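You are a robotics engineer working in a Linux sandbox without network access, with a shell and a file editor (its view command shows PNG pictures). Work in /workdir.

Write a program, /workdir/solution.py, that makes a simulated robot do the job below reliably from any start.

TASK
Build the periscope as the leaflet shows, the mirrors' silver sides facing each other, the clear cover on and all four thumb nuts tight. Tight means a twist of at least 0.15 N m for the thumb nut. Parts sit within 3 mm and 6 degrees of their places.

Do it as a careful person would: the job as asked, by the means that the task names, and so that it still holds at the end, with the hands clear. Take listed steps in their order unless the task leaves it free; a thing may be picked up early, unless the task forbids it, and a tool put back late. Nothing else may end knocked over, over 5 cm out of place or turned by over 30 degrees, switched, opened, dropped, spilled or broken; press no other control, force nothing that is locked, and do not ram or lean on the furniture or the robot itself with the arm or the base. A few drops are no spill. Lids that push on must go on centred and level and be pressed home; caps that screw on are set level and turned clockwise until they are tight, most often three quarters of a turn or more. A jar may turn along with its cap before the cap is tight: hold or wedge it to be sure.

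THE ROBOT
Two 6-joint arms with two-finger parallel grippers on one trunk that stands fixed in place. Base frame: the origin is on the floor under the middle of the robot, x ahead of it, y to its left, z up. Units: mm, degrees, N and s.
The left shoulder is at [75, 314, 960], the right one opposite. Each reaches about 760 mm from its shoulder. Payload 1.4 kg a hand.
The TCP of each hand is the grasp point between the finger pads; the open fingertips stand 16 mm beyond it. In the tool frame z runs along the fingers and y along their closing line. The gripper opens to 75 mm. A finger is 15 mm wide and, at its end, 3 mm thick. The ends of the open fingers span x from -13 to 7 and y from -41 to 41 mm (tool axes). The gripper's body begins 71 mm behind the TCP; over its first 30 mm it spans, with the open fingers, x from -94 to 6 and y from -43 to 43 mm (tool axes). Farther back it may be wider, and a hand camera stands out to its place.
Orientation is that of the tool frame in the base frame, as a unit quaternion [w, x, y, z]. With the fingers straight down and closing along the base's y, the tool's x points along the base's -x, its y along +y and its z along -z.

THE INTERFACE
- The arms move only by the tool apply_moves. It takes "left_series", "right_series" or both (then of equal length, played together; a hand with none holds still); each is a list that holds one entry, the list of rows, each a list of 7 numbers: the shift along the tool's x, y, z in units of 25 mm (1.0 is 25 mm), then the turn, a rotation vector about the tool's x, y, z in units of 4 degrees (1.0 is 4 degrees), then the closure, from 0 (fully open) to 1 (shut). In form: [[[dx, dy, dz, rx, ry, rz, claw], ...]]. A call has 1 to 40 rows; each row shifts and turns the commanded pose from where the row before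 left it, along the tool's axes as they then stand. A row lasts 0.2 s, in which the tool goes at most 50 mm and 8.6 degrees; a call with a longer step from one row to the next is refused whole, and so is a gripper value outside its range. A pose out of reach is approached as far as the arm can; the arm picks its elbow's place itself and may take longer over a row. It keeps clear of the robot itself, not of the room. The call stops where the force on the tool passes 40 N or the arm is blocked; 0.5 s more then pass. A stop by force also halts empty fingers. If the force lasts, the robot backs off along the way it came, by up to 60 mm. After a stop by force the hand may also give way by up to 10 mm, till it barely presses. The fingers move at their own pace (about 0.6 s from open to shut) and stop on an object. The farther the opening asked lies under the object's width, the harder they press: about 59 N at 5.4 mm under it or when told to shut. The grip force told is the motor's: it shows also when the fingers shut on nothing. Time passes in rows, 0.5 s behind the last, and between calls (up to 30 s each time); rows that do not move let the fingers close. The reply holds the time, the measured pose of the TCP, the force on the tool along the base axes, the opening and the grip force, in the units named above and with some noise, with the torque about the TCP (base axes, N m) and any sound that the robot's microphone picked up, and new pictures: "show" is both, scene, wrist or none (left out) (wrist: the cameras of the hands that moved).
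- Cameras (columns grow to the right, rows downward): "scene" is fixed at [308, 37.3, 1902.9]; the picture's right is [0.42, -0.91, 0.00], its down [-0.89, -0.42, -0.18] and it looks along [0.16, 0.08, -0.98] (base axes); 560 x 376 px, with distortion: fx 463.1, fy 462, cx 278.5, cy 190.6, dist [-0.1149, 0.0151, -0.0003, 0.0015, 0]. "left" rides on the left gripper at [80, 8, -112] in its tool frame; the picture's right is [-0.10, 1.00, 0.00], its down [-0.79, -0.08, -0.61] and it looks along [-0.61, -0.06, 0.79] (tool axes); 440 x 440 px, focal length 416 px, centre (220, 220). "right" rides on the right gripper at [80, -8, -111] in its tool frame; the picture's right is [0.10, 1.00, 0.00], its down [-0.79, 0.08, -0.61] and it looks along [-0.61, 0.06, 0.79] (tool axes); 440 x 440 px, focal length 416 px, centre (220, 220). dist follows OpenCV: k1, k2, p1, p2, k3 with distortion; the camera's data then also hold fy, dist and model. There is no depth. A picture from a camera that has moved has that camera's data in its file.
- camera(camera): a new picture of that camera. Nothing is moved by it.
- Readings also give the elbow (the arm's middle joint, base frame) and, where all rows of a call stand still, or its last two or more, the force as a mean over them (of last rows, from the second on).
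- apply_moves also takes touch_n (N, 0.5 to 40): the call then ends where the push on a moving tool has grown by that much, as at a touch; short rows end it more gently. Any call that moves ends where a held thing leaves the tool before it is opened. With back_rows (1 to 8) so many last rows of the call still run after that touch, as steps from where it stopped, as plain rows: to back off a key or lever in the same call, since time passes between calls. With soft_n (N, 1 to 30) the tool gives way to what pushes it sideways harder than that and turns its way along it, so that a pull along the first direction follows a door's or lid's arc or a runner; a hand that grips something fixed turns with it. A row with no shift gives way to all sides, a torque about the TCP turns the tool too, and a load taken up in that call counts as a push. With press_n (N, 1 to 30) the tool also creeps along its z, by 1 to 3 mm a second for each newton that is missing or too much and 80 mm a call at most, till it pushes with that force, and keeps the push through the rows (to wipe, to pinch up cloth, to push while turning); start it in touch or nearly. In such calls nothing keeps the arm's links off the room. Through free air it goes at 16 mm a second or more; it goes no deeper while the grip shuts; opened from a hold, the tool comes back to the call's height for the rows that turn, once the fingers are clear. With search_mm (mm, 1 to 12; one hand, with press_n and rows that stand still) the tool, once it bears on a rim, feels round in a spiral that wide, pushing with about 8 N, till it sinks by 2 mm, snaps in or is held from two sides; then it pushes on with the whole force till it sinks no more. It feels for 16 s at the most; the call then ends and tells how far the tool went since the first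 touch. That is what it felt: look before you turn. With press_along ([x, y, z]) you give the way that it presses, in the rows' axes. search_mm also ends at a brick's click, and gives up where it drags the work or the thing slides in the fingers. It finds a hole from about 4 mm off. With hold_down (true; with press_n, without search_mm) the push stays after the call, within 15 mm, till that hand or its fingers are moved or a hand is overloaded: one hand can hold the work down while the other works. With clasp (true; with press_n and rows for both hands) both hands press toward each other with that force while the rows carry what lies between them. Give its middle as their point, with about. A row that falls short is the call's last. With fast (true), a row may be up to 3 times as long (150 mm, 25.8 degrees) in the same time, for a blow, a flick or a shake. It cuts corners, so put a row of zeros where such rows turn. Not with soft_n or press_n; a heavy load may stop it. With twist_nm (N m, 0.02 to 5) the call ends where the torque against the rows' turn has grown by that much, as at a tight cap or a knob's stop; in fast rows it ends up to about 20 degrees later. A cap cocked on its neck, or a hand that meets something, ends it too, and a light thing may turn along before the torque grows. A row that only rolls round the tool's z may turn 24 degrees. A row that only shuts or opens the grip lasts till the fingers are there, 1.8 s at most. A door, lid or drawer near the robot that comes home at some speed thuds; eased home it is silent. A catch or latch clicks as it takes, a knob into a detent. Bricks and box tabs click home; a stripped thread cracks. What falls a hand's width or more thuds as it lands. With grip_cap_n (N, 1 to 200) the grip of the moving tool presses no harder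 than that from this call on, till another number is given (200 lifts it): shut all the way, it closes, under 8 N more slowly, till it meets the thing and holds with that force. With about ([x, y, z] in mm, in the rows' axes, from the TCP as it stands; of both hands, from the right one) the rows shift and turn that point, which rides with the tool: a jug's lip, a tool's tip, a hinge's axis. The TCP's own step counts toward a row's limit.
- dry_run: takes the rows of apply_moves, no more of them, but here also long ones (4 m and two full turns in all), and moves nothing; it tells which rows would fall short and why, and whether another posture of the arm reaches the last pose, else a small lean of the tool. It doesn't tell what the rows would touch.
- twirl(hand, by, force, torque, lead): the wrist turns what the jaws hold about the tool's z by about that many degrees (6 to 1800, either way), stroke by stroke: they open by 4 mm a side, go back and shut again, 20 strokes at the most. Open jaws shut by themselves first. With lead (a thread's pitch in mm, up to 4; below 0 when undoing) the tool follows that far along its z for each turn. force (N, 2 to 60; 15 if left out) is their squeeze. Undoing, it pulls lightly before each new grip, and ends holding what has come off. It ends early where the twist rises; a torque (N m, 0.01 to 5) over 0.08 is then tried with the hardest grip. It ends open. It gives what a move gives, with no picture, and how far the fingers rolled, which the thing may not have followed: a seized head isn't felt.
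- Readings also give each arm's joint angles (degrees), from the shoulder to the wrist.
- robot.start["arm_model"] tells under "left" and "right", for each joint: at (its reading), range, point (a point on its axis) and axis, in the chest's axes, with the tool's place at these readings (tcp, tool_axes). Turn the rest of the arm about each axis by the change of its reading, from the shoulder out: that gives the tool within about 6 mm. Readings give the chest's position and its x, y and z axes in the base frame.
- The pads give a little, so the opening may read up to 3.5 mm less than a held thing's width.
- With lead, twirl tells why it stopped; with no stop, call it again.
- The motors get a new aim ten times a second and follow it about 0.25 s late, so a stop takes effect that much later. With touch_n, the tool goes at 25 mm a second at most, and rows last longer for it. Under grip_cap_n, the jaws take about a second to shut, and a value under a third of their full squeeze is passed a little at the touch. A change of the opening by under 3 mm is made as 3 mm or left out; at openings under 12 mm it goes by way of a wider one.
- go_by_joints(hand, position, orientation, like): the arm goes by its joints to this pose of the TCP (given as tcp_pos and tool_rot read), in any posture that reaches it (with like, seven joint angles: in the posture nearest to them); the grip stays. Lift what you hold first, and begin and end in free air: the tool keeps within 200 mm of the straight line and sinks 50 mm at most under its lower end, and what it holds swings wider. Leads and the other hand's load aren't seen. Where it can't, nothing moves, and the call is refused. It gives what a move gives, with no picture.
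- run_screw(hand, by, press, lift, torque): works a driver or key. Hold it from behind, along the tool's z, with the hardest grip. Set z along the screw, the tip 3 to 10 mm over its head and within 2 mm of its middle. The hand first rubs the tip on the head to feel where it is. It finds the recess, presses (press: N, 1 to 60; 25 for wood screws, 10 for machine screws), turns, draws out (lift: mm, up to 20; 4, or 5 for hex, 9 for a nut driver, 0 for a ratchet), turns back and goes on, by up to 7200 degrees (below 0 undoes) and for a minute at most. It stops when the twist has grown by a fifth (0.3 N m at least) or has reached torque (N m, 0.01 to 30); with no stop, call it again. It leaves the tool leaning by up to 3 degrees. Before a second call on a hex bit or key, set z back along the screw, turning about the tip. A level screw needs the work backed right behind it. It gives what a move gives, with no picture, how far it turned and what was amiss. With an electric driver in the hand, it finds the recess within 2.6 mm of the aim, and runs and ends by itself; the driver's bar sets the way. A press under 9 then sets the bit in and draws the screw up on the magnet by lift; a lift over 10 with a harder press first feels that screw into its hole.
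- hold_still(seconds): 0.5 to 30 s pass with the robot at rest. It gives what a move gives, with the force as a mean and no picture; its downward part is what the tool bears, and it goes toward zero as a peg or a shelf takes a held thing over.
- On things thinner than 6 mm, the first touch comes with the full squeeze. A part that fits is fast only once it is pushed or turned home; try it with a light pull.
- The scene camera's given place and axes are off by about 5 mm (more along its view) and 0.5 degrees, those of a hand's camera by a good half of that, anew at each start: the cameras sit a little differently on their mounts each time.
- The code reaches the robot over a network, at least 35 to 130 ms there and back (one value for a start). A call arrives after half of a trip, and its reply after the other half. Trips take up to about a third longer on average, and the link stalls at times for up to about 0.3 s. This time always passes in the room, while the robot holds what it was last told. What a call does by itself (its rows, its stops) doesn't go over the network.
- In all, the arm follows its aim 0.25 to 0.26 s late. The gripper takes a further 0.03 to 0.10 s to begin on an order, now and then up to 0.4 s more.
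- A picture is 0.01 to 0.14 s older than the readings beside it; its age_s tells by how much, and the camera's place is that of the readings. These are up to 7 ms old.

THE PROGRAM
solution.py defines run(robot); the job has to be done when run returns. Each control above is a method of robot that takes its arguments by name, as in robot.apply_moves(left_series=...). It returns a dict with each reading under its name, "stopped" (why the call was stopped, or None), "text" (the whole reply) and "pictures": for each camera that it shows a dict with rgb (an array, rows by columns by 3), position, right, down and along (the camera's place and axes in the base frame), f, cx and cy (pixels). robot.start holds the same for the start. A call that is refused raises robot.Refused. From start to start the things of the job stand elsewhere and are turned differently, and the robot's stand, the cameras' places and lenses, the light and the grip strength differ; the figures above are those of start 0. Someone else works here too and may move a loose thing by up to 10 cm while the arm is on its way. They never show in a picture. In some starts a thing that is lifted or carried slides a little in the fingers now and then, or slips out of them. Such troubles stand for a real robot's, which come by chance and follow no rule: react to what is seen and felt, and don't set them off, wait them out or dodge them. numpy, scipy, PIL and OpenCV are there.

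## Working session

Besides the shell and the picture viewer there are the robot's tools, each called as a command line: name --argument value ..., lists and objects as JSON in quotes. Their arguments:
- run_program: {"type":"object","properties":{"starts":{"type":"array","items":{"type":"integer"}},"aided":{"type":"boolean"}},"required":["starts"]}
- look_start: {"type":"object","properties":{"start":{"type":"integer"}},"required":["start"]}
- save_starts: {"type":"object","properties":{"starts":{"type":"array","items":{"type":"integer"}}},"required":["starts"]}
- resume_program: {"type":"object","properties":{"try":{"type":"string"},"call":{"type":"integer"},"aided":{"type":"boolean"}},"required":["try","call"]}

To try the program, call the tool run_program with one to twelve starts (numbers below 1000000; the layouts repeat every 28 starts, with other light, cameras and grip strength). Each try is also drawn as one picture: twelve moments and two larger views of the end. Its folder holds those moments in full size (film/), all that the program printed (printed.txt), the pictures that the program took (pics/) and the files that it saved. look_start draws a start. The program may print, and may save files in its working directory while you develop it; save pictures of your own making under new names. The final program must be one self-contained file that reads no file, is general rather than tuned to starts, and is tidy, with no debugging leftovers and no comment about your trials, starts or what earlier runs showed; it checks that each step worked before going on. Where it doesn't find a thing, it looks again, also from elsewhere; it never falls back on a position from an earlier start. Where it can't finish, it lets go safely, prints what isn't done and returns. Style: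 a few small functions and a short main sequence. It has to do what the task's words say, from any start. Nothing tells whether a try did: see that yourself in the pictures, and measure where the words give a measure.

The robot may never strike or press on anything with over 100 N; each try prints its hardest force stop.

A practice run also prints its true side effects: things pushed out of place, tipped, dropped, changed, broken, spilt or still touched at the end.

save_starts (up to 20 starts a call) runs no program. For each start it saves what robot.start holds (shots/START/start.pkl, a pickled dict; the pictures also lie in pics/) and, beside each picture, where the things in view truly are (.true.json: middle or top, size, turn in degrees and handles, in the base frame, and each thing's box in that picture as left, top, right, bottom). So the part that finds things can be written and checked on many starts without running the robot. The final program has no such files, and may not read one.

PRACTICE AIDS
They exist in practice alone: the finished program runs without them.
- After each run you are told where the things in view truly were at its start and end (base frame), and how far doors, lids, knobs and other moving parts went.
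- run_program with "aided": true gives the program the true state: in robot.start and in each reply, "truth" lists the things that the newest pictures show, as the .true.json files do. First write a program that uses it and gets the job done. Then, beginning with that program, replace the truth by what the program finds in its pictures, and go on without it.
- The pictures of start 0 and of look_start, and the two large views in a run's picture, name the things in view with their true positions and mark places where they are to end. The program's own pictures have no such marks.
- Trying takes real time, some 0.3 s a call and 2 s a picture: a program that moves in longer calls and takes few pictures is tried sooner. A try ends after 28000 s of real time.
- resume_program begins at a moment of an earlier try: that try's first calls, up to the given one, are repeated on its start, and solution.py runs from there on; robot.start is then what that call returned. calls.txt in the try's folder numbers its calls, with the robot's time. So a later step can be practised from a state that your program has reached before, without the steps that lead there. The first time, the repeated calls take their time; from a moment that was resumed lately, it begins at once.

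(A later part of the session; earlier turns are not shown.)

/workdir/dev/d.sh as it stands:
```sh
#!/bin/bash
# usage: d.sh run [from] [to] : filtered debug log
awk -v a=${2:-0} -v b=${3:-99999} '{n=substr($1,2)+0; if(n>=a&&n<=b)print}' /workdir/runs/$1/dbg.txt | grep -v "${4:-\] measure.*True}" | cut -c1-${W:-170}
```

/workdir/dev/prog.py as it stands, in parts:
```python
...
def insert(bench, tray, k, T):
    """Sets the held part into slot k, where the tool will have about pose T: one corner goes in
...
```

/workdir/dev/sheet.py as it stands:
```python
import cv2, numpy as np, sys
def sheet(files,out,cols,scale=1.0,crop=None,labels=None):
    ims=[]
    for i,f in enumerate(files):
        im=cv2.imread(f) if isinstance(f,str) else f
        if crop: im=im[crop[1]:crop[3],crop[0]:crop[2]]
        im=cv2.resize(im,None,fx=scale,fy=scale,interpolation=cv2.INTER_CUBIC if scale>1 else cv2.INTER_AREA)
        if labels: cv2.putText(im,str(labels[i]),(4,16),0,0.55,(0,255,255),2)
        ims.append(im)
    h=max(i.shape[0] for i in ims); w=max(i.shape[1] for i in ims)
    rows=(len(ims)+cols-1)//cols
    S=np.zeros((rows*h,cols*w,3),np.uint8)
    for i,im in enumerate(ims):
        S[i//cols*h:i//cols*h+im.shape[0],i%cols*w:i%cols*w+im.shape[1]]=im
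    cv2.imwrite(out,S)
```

```bash
cd /workdir; for s in 0 9; do echo == $s; n=$(grep "DONE the cover" runs/016_start$s/dbg.txt | tr -d '[]' | cut -d' ' -f1); W=150 dev/d.sh 016_start$s $n 9999 "zzz" | grep -v "   estimate\|stroke\|measure.*cover's\|measure.*True\|  ! .*torque grew\|TIME\|find_nut\|nut again\|spots" | head -90; done
```

```text
== 0
[569] cover seat [ 0.66  0.34  0.38  0.11  0.21 -0.43] 0.9722222222222222
[569] DONE the cover
[569] route board 3 [476.12 126.56  36.55] [456.12 116.56  42.55]
[584] grasp l [ 1.1   0.44 -0.01  0.13  0.04 -0.19] 21.7
[618] grip tilt 0 [ 581.52 -279.82  762.38] az -110 lean -0 side 0 room 11.5 clear 4.4 share 0.89 cost 0.00 w 26 None
[632] grasp r [ 0.04 -0.12 -0.74  0.08  0.03 -0.06] 24.7
[643] in hand nut [-0.58 -0.   -0.27  0.01  1.52  0.  ]
[646]   thread 0 [ 0.37 -0.15  0.61  0.04 -0.    0.29] [2.4 2.8 6.8] [-0.14, -0.19, -0.03]
[655] nut height [-118.85  -49.29   70.36] 0.9866666666666667 [396.95   4.31] [452.38 120.41  42.  ]
[675] nut height [-119.21  -49.51   69.88] 0.8513513513513513 [395.26   5.41] [451.24 121.69  41.78]
[689] nut height [-118.88  -49.53   68.9 ] 0.9333333333333333 [393.2    6.36] [450.24 121.85  41.12]
[703] FAILED fit_nut () the board has moved
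[713] nut height [-119.26  -49.39   67.11] 0.9466666666666667 [390.94   6.18] [449.13 121.94  40.48]
[733] nut height [-118.92  -49.46   66.46] 0.92 [390.29   7.74] [448.93 122.38  40.34]
[747] nut height [-119.12  -49.46   65.26] 0.9054054054054054 [387.94   8.89] [447.83 123.12  39.82]
[761] FAILED fit_nut () the board has moved
[771] nut height [-119.03  -49.53   64.66] 1.0 [386.57   9.24] [447.61 122.96  39.17]
[791] measure r board False [10, 120] [447.61 122.96  39.17] d [0. 0. 0.] local 
[791] FAILED fit_nut () the board has moved
[798] measure r board False [8, 180] [447.61 122.96  39.17] d [0. 0. 0.] local 
[802] FAILED fit_nut () the board is not where the arm can work on it
[804] route board 21 [ 490.32   83.33 -166.88] [ 440.32   73.33 -286.88]
[821] grasp l [-0.53  0.81 -1.09  0.12  0.14 -0.28] 21.7
[841] nut height [-118.89  -49.03   73.52] 0.08108108108108109 [456.65 -56.66] [ 443.82   71.45 -286.51]
[841] FAILED fit_nut () the nut is not on its stud
== 9
[653] cover seat [ 0.99 -0.04  0.19  0.33  0.18 -0.19] 0.9910714285714286
[653] DONE the cover
[674] grip tilt 90 [ 426.3  -396.5   753.86] az 26 lean 52 side -0 room 12.3 clear 4.6 share 1.00 cost 1.00 w 26 -38
[685] grasp r [-0.33  0.42  0.16  0.13 -0.02  0.02] 24.1
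[687] work place [ 492.56 -212.18  752.  ] -75.0 12.803322056058335 18.143606096073256
[691] set down [-0.48  0.04 -1.54  0.04  0.03  0.02] [-4.1  0.7  1.3]
[699] grip tilt 0 [ 493.7  -214.69  763.37] az 30 lean 0 side 0 room 22.7 clear 5.4 share 0.89 cost 0.00 w 26 None
[710] grasp r [-0.22 -0.63 -0.38 -0.07 -0.05 -0.16] 24.8
[721] in hand nut [ 0.56 -0.06 -0.01  0.    1.03 -0.  ]
[728]   thread 0 [-1.16  0.03  0.52  0.32 -0.14 -0.18] [1.8 1.  4. ] [0.15, 0.19, 0.01]
[737] nut height [-119.03  -48.83   70.97] 1.0 [377.72 -44.19] [453.02  60.    31.91]
[757] nut height [-118.98  -49.22   70.04] 0.972972972972973 [376.31 -42.82] [451.47  61.7   31.85]
[771] nut height [-118.98  -49.27   69.07] 0.972972972972973 [375.94 -42.77] [450.98  61.9   31.88]
[785] nut height [-118.57  -49.47   67.44] 0.9459459459459459 [374.76 -42.59] [450.3   61.37  31.35]
[799] nut height [-119.07  -49.36   66.72] 0.9864864864864865 [374.02 -42.81] [450.1   61.25  31.31]
[813] nut height [-119.12  -49.44   65.39] 0.9324324324324325 [373.72 -42.42] [449.95  61.6   31.23]
[827] FAILED fit_nut () the board has moved
[837] nut height [-119.21  -49.08   64.18] 1.0 [369.89 -40.08] [448.77  62.17  30.02]
[849] nut height [-119.05  -49.3    64.3 ] 0.9733333333333334 [368.97 -39.43] [448.22  62.21  29.58]
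[850] DONE thumb nut 1
[856] grip tilt 180 [ 544.02 -431.05  747.92] az -30 lean 52 side -0 room 31.7 clear 2.6 share 0.78 cost 2.00 w 26 -38
[869] grasp r [-0.61 -0.69 -0.14 -0.23  0.07 -0.33] 24.8
[871] work place [ 493.18 -181.19  752.  ] 105.00000000000001 15.734931706318292 19.551006141142693
[875] set down [ 0.22  0.34 -1.12 -0.28  0.12  0.11] [-3.9 -3.9  2. ]
[883] grip tilt 90 [ 498.35 -182.16  765.01] az 107 lean 52 side -0 room 6.9 clear 3.8 share 1.00 cost 1.01 w 26 -38
[892] grasp r [-0.36  1.18  0.62 -0.05 -0.32  0.26] 24.5
[894] work place [ 493.18 -181.19  752.  ] 105.00000000000001 15.734931706318292 19.551006141142693
[898] set down [ 0.84 -1.69  3.5  -0.95 -0.3   0.09] [-4.1 -3.1  4.3]
[906] grip tilt 0 [ 495.69 -184.88  762.65] az 70 lean -0 side -0 room 26.4 clear 4.6 share 0.89 cost 0.00 w 26 None
[916] grasp r [-1.2  -0.16 -0.67 -0.21  0.29 -0.14] 24.1
[921] measure r board False [29, 84] [448.41  62.77  29.69] d [0. 0. 0.] local 
[931] measure r board False [39, 79] [449.21  61.9   29.65] d [0. 0. 0.] local 
[938] measure r board False [44, 88] [449.6   61.64  29.62] d [0. 0. 0.] local 
[942] FAILED fit_nut () the board is not where the arm can work on it
[955] grip tilt 180 [ 630.97 -404.23  747.08] az 20 lean 52 side -0 room 40.8 clear 3.3 share 0.56 cost 2.00 w 26 -38
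[967] grasp r [-0.29 -0.46 -1.3  -0.14 -0.01 -0.  ] 24.8
[969] work place [ 492.9 -181.1  752. ] 105.00000000000001 15.699877976048157 17.604376501914373
[972] set down [ 1.33 -6.89 17.36 -4.17 -0.79  1.35] [-2.   1.9 10.5]
[980] grip tilt 0 [ 498.71 -192.39  762.65] az 30 lean -0 side 0 room 17.7 clear 3.5 share 0.89 cost 0.00 w 26 None
[994] grasp r [ 0.64  0.93 -0.56 -0.23 -0.19  0.16] 24.8
[999] measure r board False [43, 88] [449.83  61.41  29.59] d [0. 0. 0.] local 
[1001]   ! apply_moves {} None ['heard: thud, thud']
[1009] measure r board False [36, 79] [449.72  61.34  29.64] d [0. 0. 0.] local 
[1016] measure r board False [41, 88] [449.84  61.26  29.65] d [0. 0. 0.] local 
[1020] FAILED fit_nut () the board is not where the arm can work on it
[1033] grip tilt 42 [ 688.65 -345.86  759.43] az 39 lean 44 side -5 room 14.3 clear 3.4 share 1.00 cost 2.00 w 26 -4
[1044] grasp r [ 1.95  1.34  1.48  0.62 -0.1   0.21] 24.1
[1046] work place [ 492.58 -181.07  752.  ] 105.00000000000001 15.68963806919912 17.061531157585193
[1049] set down [-0.23 -0.75 12.65 -0.73  0.01 -0.05] [-4.3  3.4 19.4]
[1057] grip tilt 0 [ 502.31 -186.54  762.53] az 20 lean -0 side -0 room 14.5 clear 4.5 share 0.89 cost 0.00 w 26 None
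[1065] grasp r [-0.12  0.42 -0.34 -0.23  0.03  0.03] 24.1
[1070] measure r board False [44, 88] [449.96  61.16  29.64] d [0. 0. 0.] local 
[1083] measure r board False [38, 73] [449.58  61.05  29.69] d [0. 0. 0.] local 
[1093] measure r board False [35, 78] [449.52  60.95  29.7 ] d [0. 0. 0.] local 
[1097] FAILED fit_nut () the board is not where the arm can work on it
[1132] grip tilt 90 [ 475.29 -223.54  764.65] az 53 lean 52 side 0 room 23.2 clear 3.4 share 1.00 cost 1.00 w 26 -38
[1145] grasp r [-0.67  0.51 -0.89  0.13 -0.02 -0.13] 24.5
[1147] work place [ 496.64 -270.99  752.  ] 90.0 13.139317537793843 15.109200162683642
[1151] set down [ 1.05 -0.1  -0.62 -0.5  -0.69 -0.01] [-0.4 -0.3  1.5]
[1159] grip tilt 0 [ 498.42 -273.51  762.84] az 80 lean -0 side -0 room 32.7 clear 4.8 share 0.89 cost 0.00 w 26 None
[1170] grasp r [-0.13 -0.08 -1.21  0.07  0.1  -0.07] 24.5
[1175] measure r board False [45, 88] [449.66  61.06  29.71] d [0. 0. 0.] local 
[1182] measure r board False [43, 88] [449.72  61.01  29.71] d [0. 0. 0.] local 
[1189] measure r board False [45, 88] [449.77  60.95  29.7 ] d [0. 0. 0.] local 
[1193] FAILED fit_nut () the board is not where the arm can work on it
[1228] grip tilt 0 [ 490.41 -186.77  762.47] az 30 lean 0 side 0 room 20.9 clear 4.5 share 0.89 cost 0.00 w 26 None
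[1239] grasp r [-0.3  -0.35 -1.56  0.14  0.05 -0.04] 24.8
[1244] measure r board False [45, 87] [449.82  60.94  29.7 ] d [0. 0. 0.] local 
[1251] measure r board False [43, 88] [449.88  60.9   29.7 ] d [0. 0. 0.] local 
[1258] measure r board False [41, 88] [449.93  60.85  29.69] d [0. 0. 0.] local 
[1262] FAILED fit_nut () the board is not where the arm can work on it
```

```bash
cd /workdir; for s in 1 21; do echo == $s; n=$(grep "DONE the cover" runs/016_start$s/dbg.txt | tr -d '[]' | cut -d' ' -f1); W=140 dev/d.sh 016_start$s $n 9999 "zzz" | grep -v "   estimate\|stroke\|measure.*cover's\|measure.*True\|  ! .*torque grew\|TIME\|find_nut\|nut again\|spots\|work place" | head -64; done; W=150 dev/d.sh 016_start0 745 792 | grep "stroke\|  !"
```

```text
== 1
[582] cover seat [ 0.99  1.19 -0.43  0.16  0.43  0.15] 0.883495145631068
[582] DONE the cover
[603] grip tilt 90 [ 403.47 -380.89  752.63] az -90 lean -36 side 0 room 28.2 clear 5.3 share 1.00 cost 1.24 w 26 44
[613] grasp r [ 0.03  0.24 -0.67  0.16 -0.03 -0.18] 24.3
[617]   ! apply_moves {} stopped in row 6 (right hand): the held thing left the tool; the commanded pose is now the measured one ['stopped i
[617] FAILED fit_nut () the right hand lost what it carried
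[627] grip tilt 180 [ 489.09 -379.24  745.87] az -130 lean -36 side 0 room 12.9 clear 4.3 share 0.56 cost 2.28 w 26 44
[641] grasp r [ 0.45 -0.84 -0.5   0.23  0.27 -0.26] 24.3
[648] set down [ 1.38 -0.7   0.9  -0.37 -0.31  0.05] [0.5 4.5 7. ]
[656] grip tilt 90 [ 415.62 -176.66  764.66] az -59 lean -36 side -0 room 24.4 clear 5.3 share 1.00 cost 1.25 w 26 44
[668] grasp r [ 0.04  0.09 -0.86  0.11  0.05 -0.21] 24.7
[674] set down [ 0.44 -2.15  0.21 -0.79 -0.35  0.11] [1.2 2.  5.8]
[682] grip tilt 0 [ 415.07 -238.42  763.59] az 40 lean -0 side -0 room 44.0 clear 5.6 share 0.89 cost 0.00 w 26 None
[691] grasp r [-0.29 -0.43  0.03  0.05  0.14  0.07] 24.1
[702] in hand nut [ 0.4   0.   -0.79  0.02  1.29  0.  ]
[709]   thread 0 [-0.13 -0.44 -0.62 -0.08 -0.07 -0.1 ] [0.2 1.3 3.6] [-0.32, 0.12, 0.01]
[718] nut height [119.03 -48.84  71.21] 0.9733333333333334 [409.44 -27.83] [446.33  95.24 -84.28]
[734] nut height [119.26 -48.86  70.25] 0.9864864864864865 [410.18 -27.87] [446.65  95.71 -84.16]
[748] nut height [119.14 -48.77  69.3 ] 0.9864864864864865 [409.87 -28.56] [446.1   95.   -84.07]
[762] nut height [119.38 -48.9   67.89] 0.96 [410.12 -27.44] [446.42  96.28 -84.07]
[776] nut height [119.23 -49.02  66.84] 0.9733333333333334 [411.03 -29.21] [446.92  94.67 -83.82]
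[790] nut height [119.16 -48.9   66.38] 0.9733333333333334 [411.33 -29.93] [447.09  93.84 -83.81]
[804] nut height [119.14 -48.92  65.46] 0.9444444444444444 [406.63 -29.7 ] [445.04  93.28 -84.97]
[805] DONE thumb nut 1
[805] route board 11 [445.04  93.28 -84.97] [395.04  -6.72 -24.97]
[817] grasp l [ 0.38 -0.33 -1.16 -0.56  0.17  0.04] 21.8
[837] grip tilt 180 [ 537.58 -390.99  745.9 ] az -130 lean -36 side 0 room 10.7 clear 4.3 share 0.56 cost 2.28 w 26 44
[850] grasp r [-0.22  0.94 -0.01 -0.04 -0.17  0.08] 24.1
[857] set down [-0.83 -0.71  0.74 -0.71  0.04  0.18] [-0.5  2.   4.8]
[865] grip tilt 90 [ 413.27 -239.69  765.64] az -60 lean -36 side -0 room 19.4 clear 6.3 share 1.00 cost 1.25 w 26 44
[877] grasp r [-0.69  0.58 -1.01 -0.11 -0.34 -0.05] 24.3
[883] set down [-0.51 -1.46  0.83 -0.69  0.01 -0.09] [-0.5  1.1  4.2]
[891] grip tilt 0 [ 412.06 -239.08  763.64] az 30 lean -0 side -0 room 44.0 clear 5.6 share 0.89 cost 0.00 w 26 None
[903] grasp r [-0.32 -0.51 -0.46  0.07  0.13 -0.06] 24.1
[914] in hand nut [ 1.44 -0.02 -0.57 -0.01  0.72 -0.  ]
[921]   thread 0 [ 0.51 -1.04  2.37 -0.15 -0.19 -0.18] [-1.5 -0.2  9.1] [0.06, 0.0, 0.03]
[922]   thread 0 [ 0.44 -1.33  0.87 -0.14 -0.19 -0.28] [-2.1  0.5 12.2] [0.07, 0.03, -0.02]
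[931] nut height [-119.22  -50.01   68.66] 0.527027027027027 [269.6   1.4] [398.48  -5.32 -25.77]
[933]   ! apply_moves {} None ['heard: thud']
[935] FAILED fit_nut () the grip missed the nut
[945] nut height [-118.97  -49.12   62.9 ] 0.08108108108108109 [268.82   3.98] [397.64  -4.3  -25.8 ]
[945] FAILED fit_nut () the nut is not on its stud
[955] grip tilt 90 [ 616.11 -361.39  751.02] az 91 lean -16 side -10 room 12.0 clear 2.6 share 1.00 cost 2.01 w 26 -16
[965] grasp r [-0.24 -0.91 -0.98 -0.19 -0.03  0.04] 24.7
[971] set down [ 0.48 -0.42 -1.08 -0.15 -0.04  0.01] [-2.4  1.2  1.9]
[979] grip tilt 90 [ 421.73 -233.27  765.25] az -61 lean 52 side 0 room 21.0 clear 4.0 share 1.00 cost 1.00 w 26 -38
[992] grasp r [-0.09  0.04 -0.99 -0.1   0.17 -0.03] 24.7
[997] set down [-0.81  1.06  0.46  0.09  0.1   0.11] [ 0.9 -0.8  1. ]
[1005] grip tilt 0 [ 416.38 -238.32  763.52] az 60 lean 0 side -0 room 45.1 clear 5.5 share 0.89 cost 0.00 w 26 None
[1017] grasp r [-0.24  0.62 -1.42  0.14  0.09  0.06] 24.7
[1028] in hand nut [ 1.77  0.    0.49 -0.02  0.18  0.  ]
[1031]   thread 0 [-0.6  -0.18  1.08 -0.06 -0.08  0.15] [-1.   0.2  9.4] [-0.02, 0.08, -0.01]
[1034]   ! apply_moves {} None ['heard: thud, thud']
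[1040] nut height [-118.97  -48.98   68.09] 0.02702702702702703 [267.92   4.07] [396.51  -4.81 -26.23]
[1040] FAILED fit_nut () the nut is not on its stud
[1116] grip tilt 41 [ 399.81 -156.77  764.96] az 131 lean -0 side 3 room 17.7 clear 2.9 share 1.00 cost 1.02 w 26 42
[1129] grasp r [-0.22 -0.57 -0.77 -0.01 -0.07 -0.01] 24.8
[1135] set down [-0.69  1.11  0.81  0.3  -0.15 -0.1 ] [ 1.8 -2.9  3.7]
[1143] grip tilt 0 [ 413.98 -298.58  763.91] az -30 lean -0 side -0 room 44.6 clear 5.9 share 0.89 cost 0.00 w 26 None
[1152] grasp r [-0.89  0.85 -0.44 -0.04  0.18  0.25] 24.1
[1163] in hand nut [ 2.53 -0.11 -2.85  0.    2.02  0.  ]
[1170]   thread 0 [-0.67 -1.17  2.08 -0.09 -0.41  0.03] [-0.6  1.1  8.9] [0.03, 0.08, 0.0]
[1171]   thread 0 [-0.09 -1.33  1.06 -0.1  -0.77  0.17] [-0.8  0.2 10.5] [0.03, 0.03, 0.02]
[1180] nut height [-118.77  -49.56   72.13] 0.5405405405405406 [267.86   2.69] [396.2   -5.53 -26.24]
== 21
[524] cover seat [ 0.83  0.36  0.37  0.36 -0.07 -0.05] 0.9545454545454546
[524] DONE the cover
[545] grip tilt 0 [ 349.03 -439.91  763.26] az -50 lean 0 side 0 room 39.5 clear 5.3 share 0.89 cost 0.00 w 26 None
[554] grasp r [-0.2   0.41 -1.29  0.09  0.15 -0.  ] 24.7
[565] in hand nut [ 1.35 -0.15  0.65  0.02  1.53 -0.  ]
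[569]   thread 0 [ 0.08 -0.    1.09 -0.01 -0.11 -0.17] [-0.4  0.5  9.2] [0.15, 0.14, -0.01]
[578] nut height [119.13  49.74  72.41] 1.0 [270.56  20.26] [395.93  51.77 171.6 ]
[593] nut height [119.06  49.78  70.49] 0.6621621621621622 [268.87  22.63] [394.04  54.28 171.56]
[607] nut height [118.88  49.67  69.75] 0.7432432432432432 [268.74  22.49] [393.56  54.51 171.71]
[621] nut height [118.74  49.76  68.47] 0.8243243243243243 [268.06  22.99] [392.87  54.71 171.53]
[635] nut height [118.95  50.01  67.26] 0.8378378378378378 [267.74  22.55] [392.81  54.35 171.46]
[649] nut height [118.8   49.92  66.39] 0.9324324324324325 [267.26  22.44] [392.02  54.86 171.79]
[663] nut height [118.68  49.66  65.53] 0.8918918918918919 [266.87  22.86] [391.68  54.14 171.36]
[673] FAILED fit_nut () the board has moved
[683] nut height [118.99  49.92  64.89] 0.9459459459459459 [267.39  23.64] [392.4   54.37 170.92]
[698] measure r board False [32, 131] [392.4   54.37 170.92] d [0. 0. 0.] local 
[698] FAILED fit_nut () the board has moved
[705] measure r board False [47, 152] [392.4   54.37 170.92] d [0. 0. 0.] local 
[709] FAILED fit_nut () the board is not where the arm can work on it
[711] route board 7 [395.64  43.57 -14.47] [335.64 -16.43 -44.47]
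[726] grasp l [-0.5   0.66  0.87  0.27  0.01 -0.17] 21.6
[740]   ! apply_moves {} stopped in row 15 (left hand): the arm was blocked; the commanded pose is now the measured one ['the left forearm l
[740] FAILED fit_nut () the left arm was stopped on its way
[748] nut height [119.09  48.98  62.72] 0.12162162162162163 [456.37 -61.2 ] [337.03 -13.36 -44.25]
[748] FAILED fit_nut () the nut is not on its stud
[749] stroke 21 [-1.7  -0.35  0.52  0.03 -0.45  0.25] 25.0 [0.08, 0.01, 0.08] [4.1 1.2 3.6]
[753] stroke 21 [-2.44 -0.15 -0.52  0.19 -0.73  0.84] 24.4 [-0.09, 0.12, 0.1] [5.1 2.5 3.9]
[757] stroke 21 [-3.02 -0.01  0.47  0.04 -0.36  2.01] 24.6 [-0.04, -0.06, 0.28] [5.1 2.8 3. ]
[779] stroke 21 [-1.16 -2.51 -1.51  0.12  0.04  2.62] 24.6 [0.07, -0.01, 0.34] [5.4 3.4 2. ]
[783]   ! apply_moves {'twist_nm': 0.25} stopped in row 4 (right hand): the torque grew by the amount asked; the commanded pose is now the measured on
[783] stroke 2 [-1.21 -2.91  0.98 -0.72  0.39 -0.96] 24.7 [-0.06, -0.05, 0.03] [3.3 4.9 3.9]
[787]   ! apply_moves {'twist_nm': 0.25} stopped in row 4 (right hand): the torque grew by the amount asked; the commanded pose is now the measured on
[787] stroke 2 [-0.83 -2.23 -0.27 -0.55  0.24 -0.63] 24.7 [-0.11, 0.2, -0.06] [4.6 5.4 4.4]
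```

```bash
cd /workdir; python - <<'E'
import sys; sys.path.insert(0,'dev')
from sheet import sheet
import glob
fs=[f'runs/016_start9/o{n:04d}_board.jpg' for n in (715,718,721,921,931,938,1175,1182)]
import os
print([f for f in fs if not os.path.exists(f)])
sheet([f for f in fs if os.path.exists(f)],'v/a.png',4,0.9)
E
```

```text
[]
```

View /workdir/v/a.png

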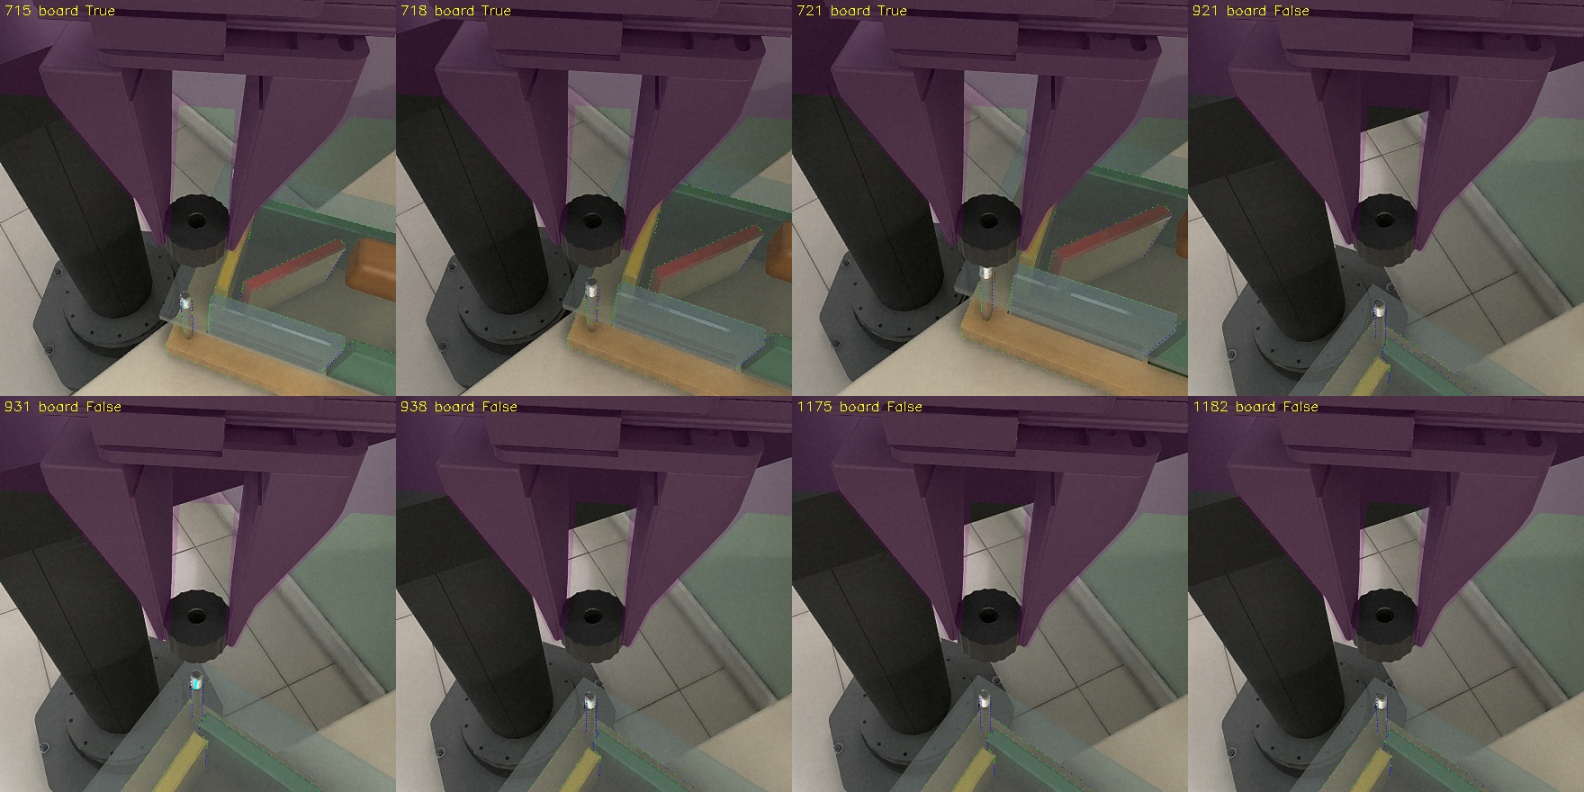

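```bash
cd /workdir; awk '$1>=612 && $1<=620' runs/016_start1/calls2.txt | cut -c1-330; grep -h "heard" runs/01[0-6]*/calls2.txt | cut -c1-60,130-260 | head -20; cat runs/016_start1/printed.txt | tail -30; for s in 0 1 7 9 21 23; do echo -n "$s: "; grep "stroke" runs/016_start$s/dbg.txt | awk '{printf "%s ",$3}'; echo; done
```

```text
612 757.5 apply_moves r {} [398.5, -391.3, 770.0] F [0.7, -0.1, 0.0] M [0.02, 0.08, -0.02] op 39.8 0.1  
613 758.8 apply_moves r {'grip_cap_n': 200} [398.8, -391.6, 769.3] F [0.4, -0.2, 0.7] M [-0.04, 0.01, 0.01] op 24.3 54.9  
614 759.7 apply_moves r {} [398.9, -391.2, 778.0] F [2.2, -2.8, -2.3] M [-0.01, -0.03, 0.0] op 24.3 54.8  
615 761.3 apply_moves r {} [399.9, -393.2, 837.0] F [3.2, -2.5, -1.6] M [-0.03, 0.01, 0.01] op 24.3 55.1  
616 767.3 apply_moves r {} [406.9, -181.1, 829.2] F [2.9, 2.3, -1.4] M [0.06, 0.07, -0.03] op 24.1 55.3  
617 768.8 apply_moves r {} [407.3, -180.6, 789.0] F [0.0, 0.4, 2.1] M [-0.01, 0.04, 0.0] op 0.0 41.8 stopped in row 6 (right hand): the held thing left the tool; the commanded pose is now the measured one ['stopped in row 6 (right hand): the held thing left the tool; the commanded pose is now the measured one']
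618 769.8 apply_moves l {'grip_cap_n': 200} [202.5, 462.2, 992.2] F [0.6, -0.1, 0.2] M [-0.01, -0.02, 0.0] op 74.5 0.0  
619 771.0 apply_moves r {'grip_cap_n': 200} [407.2, -180.4, 789.0] F [0.1, 0.2, -0.5] M [0.02, -0.03, 0.0] op 13.9 0.0  
620 772.5 apply_moves r {} [406.9, -180.2, 904.4] F [0.5, -0.2, -2.0] M [-0.02, -0.02, 0.03] op 13.9 0.0  
554 675.4 apply_moves r {'grip_cap_n': 200} [379.4, 17.2, 92 thud, thud']
933 1307.4 apply_moves r {} [268.8, -7.9, 832.9] F [-1.7, -1
1034 1440.4 apply_moves r {} [266.7, -6.8, 874.5] F [0.4, -0
1183 1613.4 apply_moves r {'grip_cap_n': 25} [266.4, -5.2, 8thud, thud']
1001 1392.6 apply_moves r {} [356.9, -41.1, 940.4] F [-1.1, 
fit_nut: the right hand lost what it carried
fit_nut: the grip missed the nut
fit_nut: the nut is not on its stud
fit_nut: the nut is not on its stud
fit_nut: the grip missed the nut
fit_nut: the nut is not on its stud
Not done: thumb nut 2; thumb nut 3; thumb nut 4
0: 21 21 21 21 21 21 21 21 21 21 21 21 21 21 21 21 21 21 21 2 2 
1: 21 21 21 21 21 21 21 21 21 21 21 21 21 21 21 21 4 6 
7: 21 21 21 21 21 21 21 21 21 21 21 21 21 21 21 21 20 8 7 21 21 21 21 21 21 21 21 21 21 21 21 21 21 21 21 21 21 17 6 1 
9: 21 21 21 21 21 21 21 21 21 21 21 21 21 21 21 21 21 21 4 3 
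21: 21 21 21 21 21 21 21 21 21 21 21 21 21 21 21 21 21 21 5 1 21 1 1 
23: 21 21 21 21 21 21 21 21 21 21 21 21 21 21 21 21 15 8 9 21 21 21 21 21 21 21 21 21 21 21 21 21 21 21 21 21 21 18 4 4 
```

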